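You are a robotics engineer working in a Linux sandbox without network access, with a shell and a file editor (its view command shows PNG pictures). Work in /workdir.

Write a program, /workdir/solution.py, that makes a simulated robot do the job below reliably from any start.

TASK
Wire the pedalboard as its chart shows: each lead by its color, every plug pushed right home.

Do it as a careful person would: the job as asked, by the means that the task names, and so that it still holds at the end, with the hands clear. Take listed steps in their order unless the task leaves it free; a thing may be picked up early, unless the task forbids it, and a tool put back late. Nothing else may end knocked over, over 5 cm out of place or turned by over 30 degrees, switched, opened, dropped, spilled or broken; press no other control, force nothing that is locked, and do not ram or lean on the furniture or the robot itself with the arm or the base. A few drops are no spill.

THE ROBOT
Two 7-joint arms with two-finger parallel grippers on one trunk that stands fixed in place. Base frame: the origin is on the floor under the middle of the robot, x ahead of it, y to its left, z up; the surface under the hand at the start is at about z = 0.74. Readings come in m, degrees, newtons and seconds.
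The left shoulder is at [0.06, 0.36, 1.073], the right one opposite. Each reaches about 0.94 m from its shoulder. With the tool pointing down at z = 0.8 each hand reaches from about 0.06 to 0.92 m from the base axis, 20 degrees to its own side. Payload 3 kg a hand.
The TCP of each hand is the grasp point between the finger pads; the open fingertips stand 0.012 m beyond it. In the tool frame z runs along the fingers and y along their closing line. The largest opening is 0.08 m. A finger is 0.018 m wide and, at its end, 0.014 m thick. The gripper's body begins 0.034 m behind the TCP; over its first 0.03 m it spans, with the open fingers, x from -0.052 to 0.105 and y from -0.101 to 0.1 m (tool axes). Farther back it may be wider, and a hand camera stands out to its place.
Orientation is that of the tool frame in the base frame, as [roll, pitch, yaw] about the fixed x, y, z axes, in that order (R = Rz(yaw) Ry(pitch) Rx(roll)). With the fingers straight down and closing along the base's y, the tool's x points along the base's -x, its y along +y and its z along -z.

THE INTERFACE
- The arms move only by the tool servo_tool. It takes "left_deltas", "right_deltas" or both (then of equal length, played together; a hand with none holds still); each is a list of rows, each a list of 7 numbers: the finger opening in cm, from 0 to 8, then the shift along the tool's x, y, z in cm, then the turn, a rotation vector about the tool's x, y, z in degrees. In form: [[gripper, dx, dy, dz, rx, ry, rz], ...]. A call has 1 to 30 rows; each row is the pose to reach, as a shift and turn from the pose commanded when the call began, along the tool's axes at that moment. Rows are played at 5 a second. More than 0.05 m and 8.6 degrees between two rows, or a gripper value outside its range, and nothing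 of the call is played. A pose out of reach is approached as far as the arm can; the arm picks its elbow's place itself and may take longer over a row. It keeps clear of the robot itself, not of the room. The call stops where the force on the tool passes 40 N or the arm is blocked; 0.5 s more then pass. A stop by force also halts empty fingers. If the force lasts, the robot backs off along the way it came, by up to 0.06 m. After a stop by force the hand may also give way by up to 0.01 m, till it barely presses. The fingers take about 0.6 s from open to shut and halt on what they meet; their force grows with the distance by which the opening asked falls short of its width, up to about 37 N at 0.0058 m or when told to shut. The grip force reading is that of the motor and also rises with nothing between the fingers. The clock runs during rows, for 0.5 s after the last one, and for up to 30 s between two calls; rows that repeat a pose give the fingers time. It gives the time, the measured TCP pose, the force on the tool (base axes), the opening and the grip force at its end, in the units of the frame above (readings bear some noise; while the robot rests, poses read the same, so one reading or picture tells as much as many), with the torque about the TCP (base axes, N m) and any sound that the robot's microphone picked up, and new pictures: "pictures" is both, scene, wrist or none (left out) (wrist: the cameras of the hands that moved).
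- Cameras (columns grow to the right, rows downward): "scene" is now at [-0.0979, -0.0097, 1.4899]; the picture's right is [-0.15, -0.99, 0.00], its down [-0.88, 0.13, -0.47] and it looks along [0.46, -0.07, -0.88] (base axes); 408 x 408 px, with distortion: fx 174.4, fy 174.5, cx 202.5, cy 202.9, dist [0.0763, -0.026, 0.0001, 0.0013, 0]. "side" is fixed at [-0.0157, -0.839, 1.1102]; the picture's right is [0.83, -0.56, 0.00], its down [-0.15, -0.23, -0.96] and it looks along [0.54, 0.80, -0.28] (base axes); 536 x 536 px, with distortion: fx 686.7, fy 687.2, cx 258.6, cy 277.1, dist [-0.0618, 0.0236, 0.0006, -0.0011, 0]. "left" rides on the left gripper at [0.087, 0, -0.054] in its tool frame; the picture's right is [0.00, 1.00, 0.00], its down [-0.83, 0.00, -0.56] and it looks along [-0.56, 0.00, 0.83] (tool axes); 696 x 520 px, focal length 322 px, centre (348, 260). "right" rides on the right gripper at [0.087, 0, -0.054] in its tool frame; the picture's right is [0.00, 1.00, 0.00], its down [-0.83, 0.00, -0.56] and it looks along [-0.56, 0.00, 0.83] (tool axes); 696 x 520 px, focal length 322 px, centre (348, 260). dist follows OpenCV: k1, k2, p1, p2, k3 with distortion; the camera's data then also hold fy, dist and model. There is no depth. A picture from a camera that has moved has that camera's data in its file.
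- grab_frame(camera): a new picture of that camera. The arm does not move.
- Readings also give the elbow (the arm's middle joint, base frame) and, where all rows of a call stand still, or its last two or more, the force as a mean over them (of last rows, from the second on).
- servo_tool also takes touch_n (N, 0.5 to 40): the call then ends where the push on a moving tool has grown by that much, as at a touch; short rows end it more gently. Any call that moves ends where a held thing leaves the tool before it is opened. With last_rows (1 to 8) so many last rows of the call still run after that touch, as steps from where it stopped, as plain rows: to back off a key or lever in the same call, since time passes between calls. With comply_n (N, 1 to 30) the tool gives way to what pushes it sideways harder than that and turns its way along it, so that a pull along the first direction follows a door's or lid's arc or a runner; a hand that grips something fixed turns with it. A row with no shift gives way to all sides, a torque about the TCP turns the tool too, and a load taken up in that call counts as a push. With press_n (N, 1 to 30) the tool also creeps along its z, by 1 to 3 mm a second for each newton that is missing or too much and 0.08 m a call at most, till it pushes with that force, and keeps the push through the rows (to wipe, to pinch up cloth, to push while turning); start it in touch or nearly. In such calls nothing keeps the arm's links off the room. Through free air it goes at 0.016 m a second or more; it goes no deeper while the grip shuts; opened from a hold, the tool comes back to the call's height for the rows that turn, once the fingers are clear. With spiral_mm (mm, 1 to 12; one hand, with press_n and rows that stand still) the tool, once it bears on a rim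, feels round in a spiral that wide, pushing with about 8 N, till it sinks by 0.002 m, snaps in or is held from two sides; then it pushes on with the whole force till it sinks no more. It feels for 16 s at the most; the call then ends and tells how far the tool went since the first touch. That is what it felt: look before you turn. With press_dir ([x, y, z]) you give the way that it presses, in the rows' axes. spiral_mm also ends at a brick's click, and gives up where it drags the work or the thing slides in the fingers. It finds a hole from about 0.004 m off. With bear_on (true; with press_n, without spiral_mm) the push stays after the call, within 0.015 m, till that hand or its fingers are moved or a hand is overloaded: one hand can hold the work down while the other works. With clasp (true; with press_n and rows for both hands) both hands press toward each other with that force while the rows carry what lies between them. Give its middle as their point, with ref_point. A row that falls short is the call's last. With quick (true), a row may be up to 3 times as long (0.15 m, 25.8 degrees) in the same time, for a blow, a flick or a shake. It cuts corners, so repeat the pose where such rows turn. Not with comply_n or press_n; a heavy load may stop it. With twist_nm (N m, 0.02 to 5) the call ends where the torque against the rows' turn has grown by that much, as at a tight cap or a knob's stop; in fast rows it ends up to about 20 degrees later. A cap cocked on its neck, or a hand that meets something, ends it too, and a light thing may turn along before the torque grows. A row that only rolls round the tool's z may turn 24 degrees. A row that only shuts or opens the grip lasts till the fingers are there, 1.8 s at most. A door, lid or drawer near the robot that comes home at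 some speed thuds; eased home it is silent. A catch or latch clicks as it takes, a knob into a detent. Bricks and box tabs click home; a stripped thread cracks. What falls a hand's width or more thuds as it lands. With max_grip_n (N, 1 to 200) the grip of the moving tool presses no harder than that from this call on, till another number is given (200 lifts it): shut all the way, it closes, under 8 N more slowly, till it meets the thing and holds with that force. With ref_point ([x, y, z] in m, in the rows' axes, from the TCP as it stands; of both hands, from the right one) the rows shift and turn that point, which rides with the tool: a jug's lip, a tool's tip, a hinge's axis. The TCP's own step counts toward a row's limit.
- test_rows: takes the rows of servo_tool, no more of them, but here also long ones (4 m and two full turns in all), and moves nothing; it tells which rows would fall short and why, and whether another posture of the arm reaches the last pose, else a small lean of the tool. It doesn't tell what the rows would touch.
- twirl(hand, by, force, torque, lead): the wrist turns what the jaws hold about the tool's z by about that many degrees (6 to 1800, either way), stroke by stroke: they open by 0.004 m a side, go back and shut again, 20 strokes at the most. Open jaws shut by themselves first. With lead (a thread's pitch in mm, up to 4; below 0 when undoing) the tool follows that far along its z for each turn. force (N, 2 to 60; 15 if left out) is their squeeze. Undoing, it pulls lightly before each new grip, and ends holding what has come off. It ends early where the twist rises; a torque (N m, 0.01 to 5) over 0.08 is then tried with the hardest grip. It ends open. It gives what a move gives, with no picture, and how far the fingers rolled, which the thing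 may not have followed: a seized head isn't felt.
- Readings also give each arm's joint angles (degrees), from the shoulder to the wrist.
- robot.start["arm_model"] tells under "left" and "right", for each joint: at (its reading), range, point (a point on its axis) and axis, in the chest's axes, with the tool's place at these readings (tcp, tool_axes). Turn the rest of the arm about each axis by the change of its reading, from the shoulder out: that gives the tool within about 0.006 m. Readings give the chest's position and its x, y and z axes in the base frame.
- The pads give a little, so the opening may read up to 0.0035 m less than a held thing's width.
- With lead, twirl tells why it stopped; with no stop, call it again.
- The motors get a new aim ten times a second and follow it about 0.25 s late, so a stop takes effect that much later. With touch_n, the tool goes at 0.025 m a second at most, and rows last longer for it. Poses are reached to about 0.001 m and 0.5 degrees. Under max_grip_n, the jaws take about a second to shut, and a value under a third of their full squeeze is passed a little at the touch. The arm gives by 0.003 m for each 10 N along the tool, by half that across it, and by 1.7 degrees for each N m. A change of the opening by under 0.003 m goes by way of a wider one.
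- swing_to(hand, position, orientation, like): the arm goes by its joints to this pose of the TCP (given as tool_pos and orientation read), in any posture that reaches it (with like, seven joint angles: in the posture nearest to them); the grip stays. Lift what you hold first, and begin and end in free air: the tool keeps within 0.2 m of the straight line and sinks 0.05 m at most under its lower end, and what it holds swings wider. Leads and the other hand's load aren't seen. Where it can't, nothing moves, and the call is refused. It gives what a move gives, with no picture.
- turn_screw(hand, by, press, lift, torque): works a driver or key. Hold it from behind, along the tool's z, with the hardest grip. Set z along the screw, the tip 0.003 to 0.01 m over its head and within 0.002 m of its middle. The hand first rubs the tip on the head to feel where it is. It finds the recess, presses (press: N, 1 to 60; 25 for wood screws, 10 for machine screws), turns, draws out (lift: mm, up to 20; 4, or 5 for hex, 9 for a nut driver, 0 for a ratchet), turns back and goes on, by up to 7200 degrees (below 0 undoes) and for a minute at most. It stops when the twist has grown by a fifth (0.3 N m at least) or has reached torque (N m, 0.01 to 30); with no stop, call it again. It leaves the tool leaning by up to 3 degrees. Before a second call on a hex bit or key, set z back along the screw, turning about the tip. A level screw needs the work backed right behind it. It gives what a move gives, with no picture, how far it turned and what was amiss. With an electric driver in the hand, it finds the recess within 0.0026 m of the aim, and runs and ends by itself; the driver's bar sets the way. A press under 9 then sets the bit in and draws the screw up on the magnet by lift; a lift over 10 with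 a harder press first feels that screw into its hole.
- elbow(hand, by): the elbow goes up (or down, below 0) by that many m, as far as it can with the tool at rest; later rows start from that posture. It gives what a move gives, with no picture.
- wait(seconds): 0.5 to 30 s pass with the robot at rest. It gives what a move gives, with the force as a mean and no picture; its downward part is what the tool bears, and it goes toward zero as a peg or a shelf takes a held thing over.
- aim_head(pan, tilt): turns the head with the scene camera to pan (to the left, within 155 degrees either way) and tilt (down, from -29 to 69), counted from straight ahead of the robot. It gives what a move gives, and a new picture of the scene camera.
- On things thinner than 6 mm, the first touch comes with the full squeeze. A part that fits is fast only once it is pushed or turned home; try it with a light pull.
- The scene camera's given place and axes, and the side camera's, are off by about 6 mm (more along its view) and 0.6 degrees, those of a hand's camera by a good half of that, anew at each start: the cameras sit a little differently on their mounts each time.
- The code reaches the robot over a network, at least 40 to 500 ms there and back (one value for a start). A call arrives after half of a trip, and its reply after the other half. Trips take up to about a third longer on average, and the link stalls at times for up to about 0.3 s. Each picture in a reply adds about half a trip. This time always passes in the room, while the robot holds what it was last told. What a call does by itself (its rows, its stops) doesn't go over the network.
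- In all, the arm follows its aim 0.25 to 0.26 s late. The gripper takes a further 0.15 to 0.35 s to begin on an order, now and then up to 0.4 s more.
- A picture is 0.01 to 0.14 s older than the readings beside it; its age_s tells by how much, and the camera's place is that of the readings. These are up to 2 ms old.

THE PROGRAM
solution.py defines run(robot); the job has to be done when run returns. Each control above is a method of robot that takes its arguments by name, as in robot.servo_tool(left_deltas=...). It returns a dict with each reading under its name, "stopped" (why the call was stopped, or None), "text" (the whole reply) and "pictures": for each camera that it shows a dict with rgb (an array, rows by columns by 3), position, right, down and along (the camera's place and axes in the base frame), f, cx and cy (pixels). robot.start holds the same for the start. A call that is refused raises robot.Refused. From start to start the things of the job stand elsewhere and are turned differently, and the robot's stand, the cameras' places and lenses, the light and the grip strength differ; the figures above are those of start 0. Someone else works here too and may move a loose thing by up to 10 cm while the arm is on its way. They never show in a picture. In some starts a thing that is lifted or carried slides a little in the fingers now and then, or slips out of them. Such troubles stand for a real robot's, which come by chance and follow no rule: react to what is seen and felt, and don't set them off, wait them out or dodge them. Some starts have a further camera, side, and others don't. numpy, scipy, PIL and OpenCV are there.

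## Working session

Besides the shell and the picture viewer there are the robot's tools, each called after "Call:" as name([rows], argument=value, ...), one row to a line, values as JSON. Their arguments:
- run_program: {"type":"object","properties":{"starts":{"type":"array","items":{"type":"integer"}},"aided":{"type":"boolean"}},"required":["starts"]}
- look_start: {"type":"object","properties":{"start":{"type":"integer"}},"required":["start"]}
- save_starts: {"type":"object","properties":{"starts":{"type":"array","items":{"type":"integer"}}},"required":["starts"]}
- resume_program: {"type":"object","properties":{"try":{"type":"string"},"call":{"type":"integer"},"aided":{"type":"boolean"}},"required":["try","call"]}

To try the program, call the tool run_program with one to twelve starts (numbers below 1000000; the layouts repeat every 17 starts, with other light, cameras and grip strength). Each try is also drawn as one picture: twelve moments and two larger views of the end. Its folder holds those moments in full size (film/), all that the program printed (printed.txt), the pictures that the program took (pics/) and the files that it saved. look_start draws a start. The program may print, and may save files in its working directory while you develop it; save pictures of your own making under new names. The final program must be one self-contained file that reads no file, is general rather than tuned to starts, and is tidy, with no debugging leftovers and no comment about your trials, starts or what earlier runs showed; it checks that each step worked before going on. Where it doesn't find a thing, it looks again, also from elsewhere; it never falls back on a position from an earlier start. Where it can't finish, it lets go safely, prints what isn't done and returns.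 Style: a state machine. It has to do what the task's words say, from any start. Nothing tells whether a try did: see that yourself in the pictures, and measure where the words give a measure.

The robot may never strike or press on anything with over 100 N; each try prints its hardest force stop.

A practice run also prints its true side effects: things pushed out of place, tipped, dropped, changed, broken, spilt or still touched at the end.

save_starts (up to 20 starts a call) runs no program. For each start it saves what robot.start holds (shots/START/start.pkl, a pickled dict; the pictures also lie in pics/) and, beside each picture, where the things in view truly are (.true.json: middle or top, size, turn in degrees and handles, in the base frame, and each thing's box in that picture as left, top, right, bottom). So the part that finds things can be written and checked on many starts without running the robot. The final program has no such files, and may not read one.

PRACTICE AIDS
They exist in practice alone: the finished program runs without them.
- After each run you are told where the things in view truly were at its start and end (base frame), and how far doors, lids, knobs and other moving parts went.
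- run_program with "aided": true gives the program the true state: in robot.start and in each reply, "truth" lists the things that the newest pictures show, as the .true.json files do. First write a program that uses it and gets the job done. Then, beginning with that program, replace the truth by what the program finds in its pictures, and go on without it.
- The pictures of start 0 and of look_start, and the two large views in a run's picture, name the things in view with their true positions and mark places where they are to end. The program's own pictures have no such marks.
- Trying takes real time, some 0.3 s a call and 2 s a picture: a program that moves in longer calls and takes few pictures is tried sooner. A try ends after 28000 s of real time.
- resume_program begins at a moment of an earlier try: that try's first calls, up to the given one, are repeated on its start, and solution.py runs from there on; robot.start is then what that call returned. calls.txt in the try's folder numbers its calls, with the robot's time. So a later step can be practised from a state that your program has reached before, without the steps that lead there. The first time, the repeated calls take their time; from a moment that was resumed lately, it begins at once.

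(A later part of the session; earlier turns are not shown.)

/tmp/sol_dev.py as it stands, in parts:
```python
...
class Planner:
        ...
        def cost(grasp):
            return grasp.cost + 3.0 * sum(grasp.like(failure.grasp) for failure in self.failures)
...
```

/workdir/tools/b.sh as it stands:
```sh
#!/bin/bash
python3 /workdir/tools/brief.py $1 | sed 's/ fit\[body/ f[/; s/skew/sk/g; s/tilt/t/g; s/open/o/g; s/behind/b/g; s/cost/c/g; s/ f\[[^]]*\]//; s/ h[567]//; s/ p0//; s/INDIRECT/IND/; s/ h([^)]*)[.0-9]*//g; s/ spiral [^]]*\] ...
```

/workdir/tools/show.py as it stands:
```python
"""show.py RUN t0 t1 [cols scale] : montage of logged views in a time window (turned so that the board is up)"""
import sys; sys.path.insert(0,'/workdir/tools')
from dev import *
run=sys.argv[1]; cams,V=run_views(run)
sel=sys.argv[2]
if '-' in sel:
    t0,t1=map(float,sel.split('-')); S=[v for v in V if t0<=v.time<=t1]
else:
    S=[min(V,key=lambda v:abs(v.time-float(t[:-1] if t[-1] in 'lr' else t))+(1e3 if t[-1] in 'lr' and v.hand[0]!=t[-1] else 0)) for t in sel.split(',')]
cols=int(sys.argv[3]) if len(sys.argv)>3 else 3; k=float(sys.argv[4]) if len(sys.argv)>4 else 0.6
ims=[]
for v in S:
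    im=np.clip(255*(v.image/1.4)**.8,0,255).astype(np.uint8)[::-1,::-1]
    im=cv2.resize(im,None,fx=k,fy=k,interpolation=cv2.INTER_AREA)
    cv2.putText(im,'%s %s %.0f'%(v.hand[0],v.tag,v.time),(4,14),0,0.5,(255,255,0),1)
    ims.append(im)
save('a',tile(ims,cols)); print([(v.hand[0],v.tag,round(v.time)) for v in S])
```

Call:
run_program(starts=[116,117,123,125,128,129,131,132,135,138])

```text
start 116: the program ran to its end; ended at 1241 s after 369 calls; force stops 0; side effects: none; picture: runs/031_start116/film.png
truly, at the start (base frame, m): orange lead middle [0.41, 0.2, 0.744]; orange plug middle [0.421, 0.324, 0.747], turned -5.0 degrees; orange plug middle [0.399, 0.076, 0.747], turned 176.0 degrees; white lead middle [0.415, -0.009, 0.743]; white plug middle [0.428, 0.162, 0.745], turned 171.0 degrees; white plug middle [0.413, -0.18, 0.745], turned 0.0 degrees; blue lead middle [0.463, 0.193, 0.744]; blue plug middle [0.47, 0.382, 0.747], turned -5.0 degrees; blue plug middle [0.47, 0.004, 0.747], turned -177.0 degrees; red lead middle [0.509, 0.025, 0.744]; red plug middle [0.561, 0.221, 0.747], turned -176.0 degrees; red plug middle [0.508, -0.179, 0.745], turned 8.0 degrees; green lead middle [0.528, 0.197, 0.744]; green plug middle [0.532, 0.322, 0.747], turned 178.0 degrees; green plug middle [0.527, 0.073, 0.747], turned 0.0 degrees; purple lead middle [0.538, 0.024, 0.743]
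truly, at the end (base frame, m): orange lead middle [0.566, 0.274, 0.78]; orange plug middle [0.645, 0.286, 0.786], turned -95.0 degrees; orange plug middle [0.638, 0.241, 0.786], turned -98.0 degrees; white lead middle [0.53, 0.145, 0.771]; white plug middle [0.626, 0.212, 0.786], turned -98.0 degrees; white plug middle [0.602, 0.057, 0.786], turned 79.0 degrees; blue lead middle [0.519, 0.108, 0.768]; blue plug middle [0.602, 0.008, 0.786], turned -52.0 degrees; blue plug middle [0.628, 0.18, 0.786], turned 83.0 degrees; red lead middle [0.501, -0.006, 0.759]; red plug middle [0.608, 0.095, 0.786], turned -95.0 degrees; red plug middle [0.574, -0.128, 0.786], turned 85.0 degrees; green lead middle [0.515, -0.06, 0.779]; green plug middle [0.586, -0.098, 0.786], turned 81.0 degrees; green plug middle [0.593, -0.053, 0.786], turned 81.0 degrees; purple lead middle [0.522, 0.067, 0.764]
The pedalboard is wired as its chart shows.

start 117: the program ran to its end; ended at 2174 s after 646 calls; force stops 0; side effects: none; picture: runs/031_start117/film.png
truly, at the start (base frame, m): orange lead middle [0.36, 0.169, 0.744]; orange plug middle [0.364, 0.294, 0.747], turned -1.0 degrees; orange plug middle [0.354, 0.045, 0.747], turned 177.0 degrees; white lead middle [0.378, -0.018, 0.743]; white plug middle [0.385, 0.154, 0.745], turned 177.0 degrees; white plug middle [0.373, -0.189, 0.745], turned -1.0 degrees; blue lead middle [0.407, 0.105, 0.743]; blue plug middle [0.407, 0.294, 0.747], turned 148.0 degrees; blue plug middle [0.407, -0.084, 0.747], turned 129.0 degrees; red lead middle [0.441, 0.119, 0.743]; red plug middle [0.44, 0.325, 0.745], turned 179.0 degrees; red plug middle [0.443, -0.087, 0.745], turned 2.0 degrees; green lead middle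 [0.468, 0.192, 0.744]; green plug middle [0.476, 0.316, 0.747], turned 176.0 degrees; green plug middle [0.462, 0.068, 0.747], turned -2.0 degrees; purple lead middle [0.492, -0.029, 0.743]
truly, at the end (base frame, m): orange lead middle [0.449, 0.176, 0.764]; orange plug middle [0.45, 0.08, 0.747], turned 57.0 degrees; orange plug middle [0.535, 0.241, 0.786], turned -92.0 degrees; white lead middle [0.447, 0.086, 0.765]; white plug middle [0.529, 0.165, 0.786], turned -88.0 degrees; white plug middle [0.53, 0.009, 0.786], turned -86.0 degrees; blue lead middle [0.441, 0.047, 0.768]; blue plug middle [0.536, 0.134, 0.786], turned 90.0 degrees; blue plug middle [0.537, -0.04, 0.786], turned 91.0 degrees; red lead middle [0.437, -0.069, 0.765]; red plug middle [0.529, 0.047, 0.786], turned -77.0 degrees; red plug middle [0.531, -0.178, 0.786], turned -95.0 degrees; green lead middle [0.461, -0.12, 0.786]; green plug middle [0.538, -0.147, 0.786], turned 91.0 degrees; green plug middle [0.538, -0.101, 0.786], turned 89.0 degrees; purple lead middle [0.455, 0.023, 0.769]
Not done: the orange lead's plug is not in the jack tremolo in.

start 123: the program ran to its end; ended at 1258 s after 379 calls; force stops 0; side effects: none; picture: runs/031_start123/film.png
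truly, at the start (base frame, m): orange lead middle [0.379, -0.006, 0.744]; orange plug middle [0.382, 0.118, 0.747], turned -1.0 degrees; orange plug middle [0.375, -0.13, 0.747], turned 177.0 degrees; white lead middle [0.419, -0.117, 0.743]; white plug middle [0.431, 0.054, 0.745], turned 175.0 degrees; white plug middle [0.408, -0.288, 0.745], turned -3.0 degrees; blue lead middle [0.453, 0.011, 0.743]; blue plug middle [0.443, 0.2, 0.747], turned 131.0 degrees; blue plug middle [0.462, -0.178, 0.747], turned 151.0 degrees; red lead middle [0.541, -0.006, 0.743]; red plug middle [0.569, 0.198, 0.745], turned 171.0 degrees; red plug middle [0.515, -0.211, 0.745], turned -6.0 degrees; green lead middle [0.506, 0.1, 0.744]; green plug middle [0.51, 0.225, 0.747], turned 178.0 degrees; green plug middle [0.504, -0.024, 0.747], turned -1.0 degrees; purple lead middle [0.578, -0.161, 0.743]
truly, at the end (base frame, m): orange lead middle [0.539, 0.098, 0.779]; orange plug middle [0.615, 0.115, 0.786], turned -90.0 degrees; orange plug middle [0.614, 0.07, 0.786], turned -93.0 degrees; white lead middle [0.52, -0.038, 0.774]; white plug middle [0.607, 0.039, 0.786], turned 85.0 degrees; white plug middle [0.605, -0.116, 0.786], turned -92.0 degrees; blue lead middle [0.515, -0.079, 0.771]; blue plug middle [0.612, -0.166, 0.786], turned -32.0 degrees; blue plug middle [0.614, 0.008, 0.786], turned 91.0 degrees; red lead middle [0.514, -0.188, 0.762]; red plug middle [0.604, -0.303, 0.786], turned -91.0 degrees; red plug middle [0.606, -0.078, 0.786], turned -90.0 degrees; green lead middle [0.535, -0.246, 0.78]; green plug middle [0.612, -0.227, 0.786], turned -89.0 degrees; green plug middle [0.611, -0.273, 0.786], turned 92.0 degrees; purple lead middle [0.524,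 -0.117, 0.763]
The pedalboard is wired as its chart shows.

start 125: the program ran to its end; ended at 1141 s after 379 calls; force stops 0; side effects: none; picture: runs/031_start125/film.png
truly, at the start (base frame, m): orange lead middle [0.352, 0.072, 0.745]; orange plug middle [0.353, 0.196, 0.747], turned 179.0 degrees; orange plug middle [0.367, -0.051, 0.747], turned 7.0 degrees; white lead middle [0.337, -0.09, 0.743]; white plug middle [0.322, 0.081, 0.745], turned -176.0 degrees; white plug middle [0.355, -0.26, 0.745], turned 6.0 degrees; blue lead middle [0.4, 0.066, 0.743]; blue plug middle [0.392, 0.255, 0.747], turned 141.0 degrees; blue plug middle [0.409, -0.123, 0.747], turned 137.0 degrees; red lead middle [0.464, 0.063, 0.743]; red plug middle [0.456, 0.269, 0.745], turned -179.0 degrees; red plug middle [0.474, -0.144, 0.745], turned 4.0 degrees; green lead middle [0.506, 0.127, 0.744]; green plug middle [0.502, 0.251, 0.747], turned -178.0 degrees; green plug middle [0.513, 0.002, 0.747], turned 3.0 degrees; purple lead middle [0.489, -0.086, 0.743]
truly, at the end (base frame, m): orange lead middle [0.466, 0.154, 0.782]; orange plug middle [0.54, 0.184, 0.786], turned 95.0 degrees; orange plug middle [0.543, 0.139, 0.786], turned 95.0 degrees; white lead middle [0.461, 0.022, 0.773]; white plug middle [0.539, 0.108, 0.786], turned -75.0 degrees; white plug middle [0.553, -0.048, 0.786], turned -84.0 degrees; blue lead middle [0.459, -0.017, 0.77]; blue plug middle [0.549, 0.077, 0.786], turned 93.0 degrees; blue plug middle [0.564, -0.096, 0.786], turned -87.0 degrees; red lead middle [0.469, -0.131, 0.759]; red plug middle [0.569, -0.234, 0.786], turned 93.0 degrees; red plug middle [0.549, -0.01, 0.786], turned 96.0 degrees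; green lead middle [0.495, -0.183, 0.786]; green plug middle [0.57, -0.157, 0.786], turned 96.0 degrees; green plug middle [0.573, -0.203, 0.786], turned -83.0 degrees; purple lead middle [0.476, -0.063, 0.761]
The pedalboard is wired as its chart shows.

start 128: the program ran to its end; ended at 1187 s after 347 calls; force stops 0; side effects: none; picture: runs/031_start128/film.png
truly, at the start (base frame, m): orange lead middle [0.403, 0.149, 0.744]; orange plug middle [0.42, 0.273, 0.747], turned -9.0 degrees; orange plug middle [0.39, 0.025, 0.747], turned 175.0 degrees; white lead middle [0.418, -0.074, 0.743]; white plug middle [0.446, 0.094, 0.745], turned 167.0 degrees; white plug middle [0.415, -0.245, 0.745], turned 3.0 degrees; blue lead middle [0.457, 0.105, 0.743]; blue plug middle [0.457, 0.295, 0.747], turned 36.0 degrees; blue plug middle [0.457, -0.084, 0.747], turned 150.0 degrees; red lead middle [0.492, -0.076, 0.743]; red plug middle [0.49, 0.131, 0.745], turned 180.0 degrees; red plug middle [0.496, -0.282, 0.745], turned 2.0 degrees; green lead middle [0.517, 0.155, 0.744]; green plug middle [0.518, 0.28, 0.747], turned 179.0 degrees; green plug middle [0.518, 0.031, 0.747], turned 1.0 degrees; purple lead middle [0.53, -0.028, 0.743]
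truly, at the end (base frame, m): orange lead middle [0.545, 0.26, 0.779]; orange plug middle [0.619, 0.231, 0.786], turned 79.0 degrees; orange plug middle [0.623, 0.276, 0.786], turned -96.0 degrees; white lead middle [0.518, 0.129, 0.772]; white plug middle [0.609, 0.201, 0.786], turned 85.0 degrees; white plug middle [0.594, 0.046, 0.786], turned 85.0 degrees; blue lead middle [0.507, 0.092, 0.769]; blue plug middle [0.596, -0.004, 0.786], turned -93.0 degrees; blue plug middle [0.613, 0.169, 0.786], turned 87.0 degrees; red lead middle [0.496, -0.017, 0.76]; red plug middle [0.597, 0.084, 0.786], turned -95.0 degrees; red plug middle [0.576, -0.14, 0.786], turned -106.0 degrees; green lead middle [0.512, -0.083, 0.779]; green plug middle [0.59, -0.065, 0.786], turned 83.0 degrees; green plug middle [0.586, -0.11, 0.786], turned -96.0 degrees; purple lead middle [0.512, 0.047, 0.763]
The pedalboard is wired as its chart shows.

start 129: the program ran to its end; ended at 1183 s after 353 calls; force stops 0; side effects: none; picture: runs/031_start129/film.png
truly, at the start (base frame, m): orange lead middle [0.438, 0.213, 0.744]; orange plug middle [0.431, 0.337, 0.747], turned 4.0 degrees; orange plug middle [0.443, 0.089, 0.747], turned -178.0 degrees; white lead middle [0.452, 0.081, 0.743]; white plug middle [0.464, 0.252, 0.745], turned 177.0 degrees; white plug middle [0.441, -0.09, 0.745], turned -3.0 degrees; blue lead middle [0.482, 0.144, 0.743]; blue plug middle [0.469, 0.333, 0.747], turned 23.0 degrees; blue plug middle [0.494, -0.045, 0.747], turned 173.0 degrees; red lead middle [0.53, 0.189, 0.743]; red plug middle [0.515, 0.394, 0.745], turned -175.0 degrees; red plug middle [0.508, -0.014, 0.745], turned -12.0 degrees; green lead middle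 [0.572, 0.215, 0.744]; green plug middle [0.586, 0.339, 0.747], turned 173.0 degrees; green plug middle [0.561, 0.091, 0.747], turned -4.0 degrees; purple lead middle [0.572, 0.005, 0.743]
truly, at the end (base frame, m): orange lead middle [0.56, 0.302, 0.78]; orange plug middle [0.635, 0.278, 0.786], turned 85.0 degrees; orange plug middle [0.637, 0.323, 0.786], turned -94.0 degrees; white lead middle [0.539, 0.17, 0.77]; white plug middle [0.626, 0.247, 0.786], turned -89.0 degrees; white plug middle [0.62, 0.091, 0.786], turned 93.0 degrees; blue lead middle [0.532, 0.132, 0.767]; blue plug middle [0.626, 0.042, 0.786], turned 80.0 degrees; blue plug middle [0.632, 0.216, 0.786], turned 89.0 degrees; red lead middle [0.526, 0.021, 0.761]; red plug middle [0.622, 0.129, 0.786], turned 82.0 degrees; red plug middle [0.613, -0.095, 0.786], turned 103.0 degrees; green lead middle [0.546, -0.041, 0.784]; green plug middle [0.622, -0.065, 0.786], turned -92.0 degrees; green plug middle [0.623, -0.02, 0.786], turned -91.0 degrees; purple lead middle [0.54, 0.093, 0.762]
The pedalboard is wired as its chart shows.

start 131: the program ran to its end; ended at 1178 s after 376 calls; force stops 0; side effects: none; picture: runs/031_start131/film.png
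truly, at the start (base frame, m): orange lead middle [0.386, 0.096, 0.744]; orange plug middle [0.381, 0.221, 0.747], turned 3.0 degrees; orange plug middle [0.39, -0.028, 0.747], turned -179.0 degrees; white lead middle [0.465, -0.141, 0.744]; white plug middle [0.43, 0.026, 0.745], turned -173.0 degrees; white plug middle [0.484, -0.31, 0.745], turned -2.0 degrees; blue lead middle [0.446, 0.087, 0.744]; blue plug middle [0.452, 0.276, 0.747], turned 173.0 degrees; blue plug middle [0.438, -0.102, 0.747], turned -11.0 degrees; red lead middle [0.468, -0.061, 0.743]; red plug middle [0.49, 0.144, 0.745], turned 171.0 degrees; red plug middle [0.438, -0.264, 0.745], turned -8.0 degrees; green lead middle [0.522, 0.117, 0.744]; green plug middle [0.523, 0.242, 0.747], turned 180.0 degrees; green plug middle [0.518, -0.007, 0.747], turned -3.0 degrees; purple lead middle [0.532, -0.068, 0.743]
truly, at the end (base frame, m): orange lead middle [0.511, 0.177, 0.78]; orange plug middle [0.586, 0.205, 0.786], turned -87.0 degrees; orange plug middle [0.589, 0.16, 0.786], turned -87.0 degrees; white lead middle [0.502, 0.045, 0.772]; white plug middle [0.583, 0.129, 0.786], turned -70.0 degrees; white plug middle [0.591, -0.027, 0.786], turned -103.0 degrees; blue lead middle [0.499, 0.007, 0.77]; blue plug middle [0.592, 0.098, 0.786], turned -82.0 degrees; blue plug middle [0.601, -0.075, 0.786], turned 136.0 degrees; red lead middle [0.503, -0.107, 0.764]; red plug middle [0.601, -0.214, 0.786], turned 84.0 degrees; red plug middle [0.589, 0.011, 0.786], turned 94.0 degrees; green lead middle [0.529, -0.165, 0.782]; green plug middle [0.607, -0.183, 0.786], turned 92.0 degrees; green plug middle [0.604, -0.137, 0.786], turned 93.0 degrees; purple lead middle [0.511, -0.034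, 0.762]
The pedalboard is wired as its chart shows.

start 132: the program ran to its end; ended at 1120 s after 361 calls; force stops 0; side effects: none; picture: runs/031_start132/film.png
truly, at the start (base frame, m): orange lead middle [0.283, 0.033, 0.744]; orange plug middle [0.275, 0.157, 0.747], turned 4.0 degrees; orange plug middle [0.289, -0.091, 0.747], turned -177.0 degrees; white lead middle [0.399, -0.178, 0.743]; white plug middle [0.303, -0.04, 0.745], turned 40.0 degrees; white plug middle [0.432, -0.338, 0.745], turned 173.0 degrees; blue lead middle [0.34, 0.001, 0.746]; blue plug middle [0.33, 0.19, 0.747], turned 3.0 degrees; blue plug middle [0.329, -0.188, 0.747], turned 175.0 degrees; red lead middle [0.392, -0.087, 0.745]; red plug middle [0.386, 0.118, 0.745], turned -172.0 degrees; red plug middle [0.361, -0.289, 0.745], turned -15.0 degrees; green lead middle [0.42, 0.09, 0.744]; green plug middle [0.426, 0.215, 0.747], turned 177.0 degrees; green plug middle [0.416, -0.034, 0.747], turned -1.0 degrees; purple lead middle [0.465, -0.091, 0.743]
truly, at the end (base frame, m): orange lead middle [0.455, 0.104, 0.78]; orange plug middle [0.533, 0.121, 0.786], turned -90.0 degrees; orange plug middle [0.529, 0.076, 0.786], turned -98.0 degrees; white lead middle [0.427, -0.024, 0.772]; white plug middle [0.519, 0.046, 0.786], turned -92.0 degrees; white plug middle [0.505, -0.109, 0.786], turned -96.0 degrees; blue lead middle [0.418, -0.063, 0.771]; blue plug middle [0.523, 0.014, 0.786], turned -95.0 degrees; blue plug middle [0.507, -0.159, 0.786], turned -95.0 degrees; red lead middle [0.407, -0.172, 0.764]; red plug middle [0.487, -0.296, 0.786], turned 82.0 degrees; red plug middle [0.508, -0.072, 0.786], turned 84.0 degrees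; green lead middle [0.424, -0.232, 0.78]; green plug middle [0.497, -0.266, 0.786], turned 84.0 degrees; green plug middle [0.502, -0.22, 0.786], turned 85.0 degrees; purple lead middle [0.424, -0.103, 0.762]
The pedalboard is wired as its chart shows.

start 135: the program ran to its end; ended at 1328 s after 434 calls; force stops 0; side effects: none; picture: runs/031_start135/film.png
truly, at the start (base frame, m): orange lead middle [0.448, 0.085, 0.744]; orange plug middle [0.444, 0.209, 0.747], turned 2.0 degrees; orange plug middle [0.45, -0.04, 0.747], turned -179.0 degrees; white lead middle [0.472, -0.087, 0.743]; white plug middle [0.463, 0.084, 0.745], turned -178.0 degrees; white plug middle [0.483, -0.258, 0.745], turned 4.0 degrees; blue lead middle [0.522, 0.089, 0.743]; blue plug middle [0.522, 0.279, 0.747], turned 139.0 degrees; blue plug middle [0.521, -0.1, 0.747], turned 134.0 degrees; red lead middle [0.61, 0.073, 0.743]; red plug middle [0.612, 0.279, 0.745], turned 179.0 degrees; red plug middle [0.61, -0.133, 0.745], turned 1.0 degrees; green lead middle [0.566, 0.061, 0.744]; green plug middle [0.567, 0.185, 0.747], turned 179.0 degrees; green plug middle [0.567, -0.064, 0.747], turned 1.0 degrees; purple lead middle [0.585, -0.061, 0.743]
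truly, at the end (base frame, m): orange lead middle [0.591, 0.151, 0.781]; orange plug middle [0.669, 0.17, 0.786], turned -91.0 degrees; orange plug middle [0.666, 0.125, 0.786], turned -94.0 degrees; white lead middle [0.568, 0.02, 0.77]; white plug middle [0.647, -0.061, 0.786], turned 87.0 degrees; white plug middle [0.657, 0.094, 0.786], turned -103.0 degrees; blue lead middle [0.559, -0.019, 0.769]; blue plug middle [0.651, -0.111, 0.786], turned 82.0 degrees; blue plug middle [0.662, 0.063, 0.786], turned 87.0 degrees; red lead middle [0.552, -0.121, 0.764]; red plug middle [0.65, -0.024, 0.786], turned -93.0 degrees; red plug middle [0.636, -0.248, 0.786], turned -93.0 degrees; green lead middle [0.57, -0.192, 0.778]; green plug middle [0.648, -0.173, 0.786], turned 85.0 degrees; green plug middle [0.645, -0.218, 0.786], turned -95.0 degrees; purple lead middle [0.564, -0.059, 0.766]
The pedalboard is wired as its chart shows.

start 138: the program ran to its end; ended at 1321 s after 433 calls; force stops 0; side effects: none; picture: runs/031_start138/film.png
truly, at the start (base frame, m): orange lead middle [0.421, 0.204, 0.744]; orange plug middle [0.42, 0.328, 0.747], turned 1.0 degrees; orange plug middle [0.421, 0.079, 0.747], turned 179.0 degrees; white lead middle [0.488, -0.001, 0.743]; white plug middle [0.477, 0.17, 0.745], turned -177.0 degrees; white plug middle [0.5, -0.172, 0.745], turned 5.0 degrees; blue lead middle [0.53, 0.124, 0.744]; blue plug middle [0.499, 0.311, 0.747], turned 10.0 degrees; blue plug middle [0.56, -0.063, 0.747], turned -172.0 degrees; red lead middle [0.57, -0.034, 0.743]; red plug middle [0.539, 0.17, 0.745], turned -172.0 degrees; red plug middle [0.604, -0.237, 0.745], turned 4.0 degrees; green lead middle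 [0.567, 0.156, 0.744]; green plug middle [0.568, 0.28, 0.747], turned 179.0 degrees; green plug middle [0.567, 0.031, 0.747], turned 0.0 degrees; purple lead middle [0.55, 0.022, 0.747]
truly, at the end (base frame, m): orange lead middle [0.558, 0.181, 0.78]; orange plug middle [0.632, 0.21, 0.786], turned -84.0 degrees; orange plug middle [0.635, 0.165, 0.786], turned -87.0 degrees; white lead middle [0.549, 0.05, 0.77]; white plug middle [0.629, 0.134, 0.786], turned -85.0 degrees; white plug middle [0.638, -0.022, 0.786], turned -92.0 degrees; blue lead middle [0.547, 0.009, 0.765]; blue plug middle [0.648, -0.071, 0.786], turned -82.0 degrees; blue plug middle [0.638, 0.103, 0.786], turned 95.0 degrees; red lead middle [0.55, -0.098, 0.763]; red plug middle [0.636, 0.016, 0.786], turned 89.0 degrees; red plug middle [0.649, -0.209, 0.786], turned -95.0 degrees; green lead middle [0.578, -0.161, 0.779]; green plug middle [0.654, -0.178, 0.786], turned -86.0 degrees; green plug middle [0.652, -0.132, 0.786], turned -87.0 degrees; purple lead middle [0.557, -0.03, 0.764]
The pedalboard is wired as its chart shows.
```

```bash
cd /workdir; tools/b.sh 031_start117 330 | tail -24
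```

```text
 634: L red 12 (d122 y-230 yaw-49 s1.00) [sk0 z14 c0.0] shut 9.7 sp snap P9/17
 712: L blue 8 (d126 y-133 yaw-86 s1.00) [sk-24 z17 c5.2] shut 12.3 conveyed False 12.3 [4.7 -1.7 -4.] PUT_BACK FAILED
 seats{6: 1.8} 775: R blue 4 (d130 y-133 yaw-56 s1.00) [sk-12 z14 c1.4] shut 12.2 conveyed False 12.2 [5.1 -1.6 -4.2] PUT_BACK FAILED
 seats{6: 2.3, 12: 2.3} 840: R red 6 (d14 y-0 h46 yaw0 s1.00) [seated sk0 z50 c0.0] shut 9.9 P10/17 P10/24
 seats{12: 2.5} 882: R red 12 (d14 y-225 h46 yaw0 s1.00) [seated sk0 z50 c0.0] shut 9.7 P11/14 P11/23
 923: R blue 4 (d166 y170 yaw58 s1.00) [sk0 z17 c1.5] shut 11.9 P30/16*
 1050: L blue 8 (d158 y-178 yaw-82 s1.00) [sk0 z17 c2.9] shut 12.1 P30/16*
 1122: L white 7 (d160 y-238 yaw-88 s0.99) [sk0 z14 c0.0] shut 9.6 sp snap P9/16
 1240: R white 3 (d126 y153 yaw55 s0.98) [sk0 z14 c0.4] shut 9.6 sp snap P9/15
 1316: L orange 1 (d192 y4 yaw-92 s1.00) [sk0 z14 c0.0] shut 12.2 P31/18*
 1419: L orange 1 (d15 y194 h46 yaw0 s1.00) [seated sk0 z50 c0.0] shut 12.2 P30/18*
 1505: L orange 1 (d15 y194 h46 yaw0 s1.00) [seated sk0 z50 c0.0] shut 11.9 P30/18*
 1595: L orange 1 (d15 y194 h46 yaw0 s1.00) [seated sk0 z50 c0.0] shut 11.9 P30/18*
 seats{6: 1.8} 1687: R orange 2 (d100 y38 yaw-59 s0.75) [sk-43 z17 c14.7] shut 12.0 lifted False 12.1 over 0.00 [3.7 5. -4.1] PUT_BACK FAILED
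 1743: L orange 2 (d90 y30 yaw-43 s0.81) [sk-24 z17 c8.7] fit (d92 y30 h8 yaw-47 p-5 s0.75) None FAILED
 1769: R orange 2 (d92 y32 yaw-52 s0.80) [sk-51 z17 c9.6] shut 12.5 lifted False 12.5 over 0.00 [3.2 8.2 -3.2] PUT_BACK FAILED
 seats{5: 1.8, 6: 1.8} 1824: L orange 2 (d88 y31 yaw-33 s0.91) [sk-51 z17 c9.6] shut 14.0 PUT_BACK FAILED
 seats{5: 2.0, 6: 1.8} 1868: R orange 2 (d83 y36 yaw-25 s0.95) [sk-12 z17 c8.2] shut 12.3 !! draped PUT_BACK FAILED
 1924: L orange 2 (d94 y38 yaw-29 s0.77) [sk-24 z17 c9.3] shut 12.3 lifted False 12.3 over 0.00 [3.3 3.5 -2.6] PUT_BACK FAILED
 seats{5: 2.3} 1982: R purple 5 (d14 y38 h46 yaw0 s1.00) [seated sk0 z50 c0.0] shut 9.8 P10/15 P10/23
 2022: R orange 2 (d97 y42 yaw-29 s0.87) [sk0 z17 c15.3] shut 12.2 !! draped PUT_BACK FAILED
 seats{5: 2.0} 2072: L orange 2 (d102 y40 yaw-35 s0.70) [sk-64 z17 c15.3] down True [0.9 0.3 9.] [1.9 0.3 1.] FAILED
 seats{5: 2.3, 6: 1.8} 2111: R purple 5 (d14 y38 h46 yaw0 s1.00) [seated sk0 z50 c0.0] shut 9.7 P9/20*
 end 2174
```

```bash
cd /workdir; show(){ awk -v a=$2 -v b=$3 '/^== /{split($3,t,"=");on=(t[2]>=a&&t[2]<=b)} on' runs/$1/log.txt | cut -c1-220; }; show 031_start117 1305 1690 | grep -v "jacks\|seats\|down \|risen\|== \(take\|lift\|carry\|line_up\|enter\|push_home\|release\|withdraw\|approach\|measure\)"; python3 tools/show.py 031_start117 1316l,1419l,1505l,1595l,1687l,2160l 3 0.75
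```

```text
== survey t=1308
   order ['orange']
   orange 1 (d192 y4 h6 yaw-92 p0 s1.00) 4.9 [body skew0 tilt4 open27 behind2 z14 cost0.0]
   orange 2 (d192 y4 h6 yaw-92 p0 s1.00) 12.4 [body skew0 tilt4 open27 behind2 z14 cost0.0]
   orange 1 (d171 y237 h6 yaw82 p0 s1.00) 4.3 [body skew0 tilt4 open27 behind2 z14 cost0.0]
   orange 2 (d171 y237 h6 yaw82 p0 s1.00) 10.1 [body skew0 tilt4 open27 behind2 z14 cost0.0]
  >> left orange 1 True (d192 y4 h6 yaw-92 p0 s1.00) [body skew0 tilt4 open27 behind2 z14 cost0.0]
   fit (d190 y6 h7 yaw-91 p-2 s1.00) [body skew0 tilt2 open27 behind2 z14 cost0.0]
   shut 12.2 [ 2.   0.   6.7 -4.2] [0. 0. 0.]
   lifted True 12.2 over 0.00 [-0.3 -0.2 -0.2]
   hold [ 1.5  0.3  7.4 -2.9] 0.93
   via [-120.    87.9  265.8] tail [-180.6   58.7] -114 c6.9 low [-120.   223.7] 90
   conveyed True 12.2 [ 0.  -0.5 -0.1]
   hold [ 1.7  0.3  7.4 -2.3] 0.95
   push 8.0 [16.8  0.  -0. ] [-3.2  0.5  0.6]  False
   push 30.0 [30.6 -0.3  0.1] [-17.6   3.2   5.6] snap False
== survey t=1411
   orange 2 (d130 y25 h6 yaw-77 p0 s0.98) 0.0 [body skew-12 tilt4 open32 behind2 z17 cost8.3]
  >> left orange 1 True (d15 y194 h46 yaw0 p0 s1.00) [seated skew0 tilt4 open18 behind3 z50 cost0.0]
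   seat -0.0004999999999999978
   shut 12.2 [ 3.   0.   3.9 -3.9] [ 0.1  0.1 -0.2]
== unplug t=1438
   via [-120.   148.2  265.8] tail [-194.3   69.4] -120 c9.4 low [-120.  284.] 90
   conveyed True 12.2 [ 0.  -1.  -0.3]
   hold [ 3.1  0.3  3.6 -2.4] 0.98
   push 8.0 [16.6  0.2  0.1] [-3.4 -0.1 -1.8]  False
   push 30.0 [30.5 -0.1  0.2] [-17.6   0.4   2.2] snap False
== survey t=1497
   orange 2 (d106 y41 h6 yaw-69 p0 s1.00) 0.0 [body skew-34 tilt4 open44 behind1 z17 cost10.7]
  >> left orange 1 True (d15 y194 h46 yaw0 p0 s1.00) [seated skew0 tilt4 open18 behind3 z50 cost0.0]
   seat -0.0002499999999999976
   shut 11.9 [ 3.   0.   4.4 -3.6] [-0.1 -0.2 -0. ]
== unplug t=1527
   via [-120.    88.2  265.8] tail [-182.   59.] -114 c11.4 low [-120.  224.] 90
   conveyed True 11.9 [ 0.8 -0.3  0. ]
   hold [ 2.   0.3  4.3 -3.7] 0.93
   push 8.0 [17.5  0.2  0.2] [-3.8  2.  -1.8]  False
   push 30.0 [30.1  0.   0.1] [-17.9   2.6   2.6] snap False
== survey t=1587
   orange 2 (d96 y30 h6 yaw-76 p0 s1.00) 0.0 [body skew-51 tilt4 open52 behind-1 z17 cost14.7]
  >> left orange 1 True (d15 y194 h46 yaw0 p0 s1.00) [seated skew0 tilt4 open18 behind3 z50 cost0.0]
   seat -0.0004999999999999978
   shut 11.9 [ 3.   0.   3.8 -4. ] [ 0.1 -0.2  0.1]
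== unplug t=1618
   via [-100.   178.2  265.8] tail [-209.1   84.9] -129 c13.8 low [-100.  314.] 90
   conveyed True 11.9 [ 0.2  0.1 -0.5]
   hold [2.1 0.3 3.2 0. ] 0.95
   push 8.0 [16.8  0.2  0.3] [-3.3 -0.4  1.6]  False
   push 30.0 [30.1  0.1  0.2] [-18.2   2.5   6. ] snap False
== survey t=1679
   order ['orange']
   orange 2 (d100 y38 h6 yaw-59 p0 s0.75) 0.0 [body skew-43 tilt4 open51 behind-4 z17 cost14.7]
  >> right orange 2 True (d100 y38 h6 yaw-59 p0 s0.75) [body skew-43 tilt4 open51 behind-4 z17 cost14.7]
[('l', 'survey', 1316), ('l', 'survey', 1419), ('l', 'survey', 1505), ('l', 'survey', 1595), ('l', 'survey', 1687), ('l', 'survey', 2167)]
```

View /workdir/view/a.png

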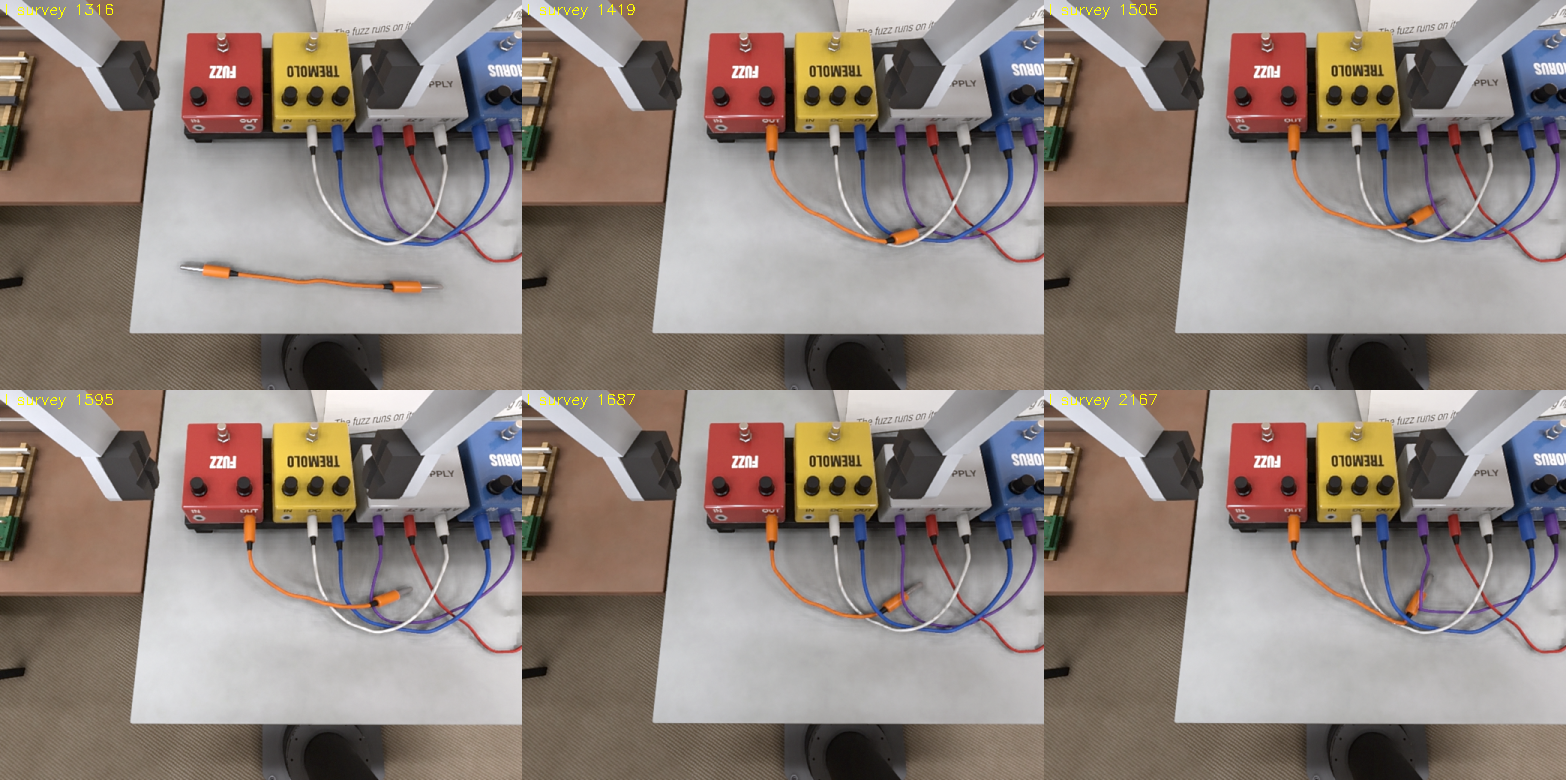

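```bash
cd /workdir; cat > /tmp/tails.py <<'E'
import re,glob,sys,pickle,numpy as np
num=r'(-?[\d.]+)'
rows=[]
for d in sorted(glob.glob('/workdir/runs/02[4-8]_*')+glob.glob('/workdir/runs/03*_*')):
    try: L=open(d+'/log.txt').read().splitlines()
    except: continue
    cur=None;t=0
    for i,l in enumerate(L):
        m=re.match(r'== \w+ t=(\d+)',l)
        if m: t=int(m[1])
        m=re.match(r'  >> (\w+) (\w+) (\d+) (\w+) \(d(-?\d+) y(-?\d+) h\d+ yaw(-?\d+)',l)
        if m: cur=m.groups(); t0=t
        m=re.match(r'   via \[(.*?)\] tail \[(.*?)\] (-?\d+) c([\d.]+) low \[(.*?)\] (-?\d+)',l)
        if m and cur[1] in ('orange','green','blue'):
            via=np.array(m[1].split(),float); tail=np.array(m[2].split(),float); low=np.array(m[5].split(),float)
            ok=False; act=None
            for k in range(i+1,len(L)):
                if L[k].startswith('== push_home'): ok=True
                if L[k].startswith('  >>'): break
                a=re.match(r'   %s \d+ \(d(-?\d+) y(-?\d+) h\d+ yaw(-?\d+) p-?\d+ s([\d.]+)\) [\d.]+ (.*)'%cur[1],L[k])
                if a and ok: act=a.groups(); break
            if act: rows.append(dict(run=d.split('/')[-1],t=t0,colour=cur[1],jack=int(cur[2]),start=np.array(cur[4:7],float),via=via,low=np.r_[low,float(m[6])],tail=np.r_[tail,float(m[3])],act=np.array([-float(act[0]),float(act[1]),float(act[2])]),score=float(act[3]),cost=(re.findall(r'cost([\d.]+)',act[4]) or ['none'])[0],c=float(m[4])))
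pickle.dump(rows,open('/tmp/tails.pkl','wb'))
for r in rows:
    if r['via'][2]>100 and r['colour']==sys.argv[1]: print(r['run'][1:3],r['run'][9:],'j%d'%r['jack'],'low',r['low'].astype(int),'pred',r['tail'].astype(int),'act',r['act'].astype(int),'c',r['c'],r['cost'])
import collections
print(collections.Counter((r['colour'],r['via'][2]>100) for r in rows))
E
python3 /tmp/tails.py orange
```

```text
24 51 j1 low [-160  254   90] pred [-193   69 -122] act [-202   85 -128] c 2.3 0.0
24 62 j1 low [-160  254   90] pred [-192   69 -122] act [-198   80 -125] c 2.1 0.0
24 69 j1 low [-160  253   90] pred [-192   69 -122] act [-203   85 -129] c 2.3 0.0
24 70 j2 low [-140   59  -90] pred [-201  266  125] act [-181  278  117] c 7.3 0.0
24 74 j1 low [-120  224   90] pred [-181   59 -114] act [-123   28  -92] c 2.7 9.5
24 74 j1 low [-140  224   90] pred [-182   59 -114] act [-122   27  -88] c 6.6 9.2
24 74 j1 low [-140  224   90] pred [-182   59 -114] act [-121   33  -90] c 10.6 7.6
24 76 j1 low [-160  253   90] pred [-193   68 -121] act [-195   79 -126] c 2.6 0.0
24 78 j1 low [-100  223   90] pred [-180   59 -113] act [-121   43  -75] c 6.5 13.7
24 78 j1 low [-140  254   90] pred [-182   59 -115] act [-115   45  -74] c 10.1 13.5
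24 78 j1 low [-140  254   90] pred [-182   59 -115] act [-119   43  -75] c 13.7 13.7
24 78 j1 low [-140  254   90] pred [-182   59 -115] act [-119   23  -85] c 17.9 5.4
24 80 j1 low [-160  253   90] pred [-192   69 -122] act [-202   87 -129] c 2.5 0.0
24 81 j1 low [-120  314   90] pred [-213   92 -133] act [-120   57  -56] c 3.1 5.9
24 84 j1 low [-160  254   90] pred [-193   69 -121] act [-199   86 -126] c 2.1 0.0
26 72 j1 low [-160  284   90] pred [-204   81 -128] act [-195   77 -125] c 3.4 0.0
26 77 j1 low [-160  254   90] pred [-193   69 -121] act [-199   83 -128] c 3.8 0.0
26 82 j1 low [-160  254   90] pred [-193   68 -121] act [-196   78 -123] c 3.8 0.0
26 83 j1 low [-100  254   90] pred [-179   59 -113] act [-129   38  -91] c 7.0 2.3
26 91 j1 low [-160  224   90] pred [-188   64 -118] act [-204   87 -130] c 4.3 0.3
26 95 j1 low [-140  254   90] pred [-182   60 -115] act [-172   59 -109] c 6.6 1.5
27 100 j1 low [-120  223   90] pred [-181   58 -114] act [-129   37  -80] c 7.0 13.2
27 100 j1 low [-160  134   90] pred [-186   62 -116] act [-187   71 -126] c 5.2 0.0
27 101 j2 low [-140   89  -90] pred [-182  283  115] act [-192  269  122] c 3.1 0.0
27 68 j1 low [-160  283   90] pred [-204   81 -128] act [-193   81 -122] c 3.6 0.0
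27 82 j1 low [-160  253   90] pred [-193   69 -122] act [-198   78 -126] c 4.0 0.0
27 83 j1 low [-120  223   90] pred [-181   58 -114] act [-129   38  -92] c 6.3 12.3
27 83 j1 low [-160  134   90] pred [-186   62 -116] act [-176   55 -120] c 5.2 0.0
27 85 j1 low [-160  284   90] pred [-205   81 -128] act [-189   77 -122] c 3.6 0.0
27 86 j1 low [-160  253   90] pred [-193   68 -121] act [-203   86 -128] c 3.6 0.0
27 93 j1 low [-160  253   90] pred [-193   68 -121] act [-177   62 -115] c 4.3 1.5
27 98 j2 low [-140   88  -90] pred [-182  282  116] act [-205  256  132] c 3.5 0.0
27 99 j1 low [-160  254   90] pred [-192   69 -122] act [-198   87 -126] c 3.9 0.0
28 104 j2 low [-140   59  -90] pred [-201  266  125] act [-185  275  118] c 6.3 0.0
28 105 j1 low [-120  224   90] pred [-180   59 -114] act [-121   24  -84] c 7.7 11.9
28 105 j1 low [-160  134   90] pred [-186   62 -116] act [-193   74 -129] c 5.1 0.0
28 106 j2 low [-140   89  -90] pred [-182  283  115] act [-183  276  116] c 2.6 0.0
28 108 j1 low [-160  223   90] pred [-188   64 -118] act [-203   87 -131] c 4.2 0.0
28 109 j1 low [-160  254   90] pred [-193   69 -121] act [-201   90 -129] c 3.8 0.0
28 111 j1 low [-160  254   90] pred [-193   69 -121] act [-196   83 -127] c 3.8 0.0
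28 112 j1 low [-160  224   90] pred [-188   64 -118] act [-207   91 -133] c 4.7 0.0
30 115 j2 low [-140   89  -90] pred [-182  282  116] act [-201  259  127] c 3.5 0.0
30 118 j2 low [-140   89  -90] pred [-182  282  115] act [-195  266  124] c 3.2 0.0
30 119 j1 low [-160  284   90] pred [-205   81 -128] act [-191   80 -122] c 3.6 0.0
30 121 j1 low [-160  313   90] pred [-218  101 -138] act [-196   79 -125] c 7.6 0.0
30 122 j1 low [-120  224   90] pred [-181   59 -114] act [-121   26  -89] c 8.0 10.8
30 122 j1 low [-120  284   90] pred [-194   69 -120] act [-104   39  -67] c 9.6 11.4
30 122 j1 low [-120  224   90] pred [-182   59 -114] act [-91  31 -70] c 11.7 14.6
30 122 j1 low [-120  284   90] pred [-194   69 -120] act [-92  41 -58] c 15.0 9.6
30 126 j1 low [-160  254   90] pred [-192   70 -122] act [-196   85 -126] c 3.8 0.0
30 127 j1 low [-160  253   90] pred [-192   69 -122] act [-177   63 -113] c 4.3 1.5
31 116 j1 low [-160  253   90] pred [-193   69 -122] act [-202   84 -127] c 3.9 0.0
31 117 j1 low [-120  223   90] pred [-180   58 -114] act [-130   25  -77] c 6.9 8.3
31 117 j1 low [-120  284   90] pred [-194   69 -120] act [-106   41  -69] c 9.4 10.7
31 117 j1 low [-120  224   90] pred [-182   59 -114] act [-96  30 -76] c 11.4 14.7
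31 117 j1 low [-100  314   90] pred [-209   84 -129] act [-100   38  -59] c 13.8 14.7
31 123 j2 low [-140   89  -90] pred [-181  282  116] act [-196  265  123] c 2.7 0.0
31 125 j1 low [-160  224   90] pred [-188   64 -118] act [-202   89 -130] c 4.1 0.0
31 128 j1 low [-160  253   90] pred [-193   68 -121] act [-201   84 -127] c 3.7 0.0
31 129 j1 low [-160  224   90] pred [-187   65 -119] act [-203   87 -129] c 4.7 0.0
31 131 j1 low [-160  254   90] pred [-193   68 -121] act [-200   81 -129] c 3.8 0.0
31 138 j1 low [-160  313   90] pred [-220  100 -138] act [-197   78 -125] c 8.9 0.0
Counter({('orange', np.True_): 62, ('blue', np.True_): 47, ('green', np.True_): 44, ('green', np.False_): 17, ('blue', np.False_): 11, ('orange', np.False_): 11})
```

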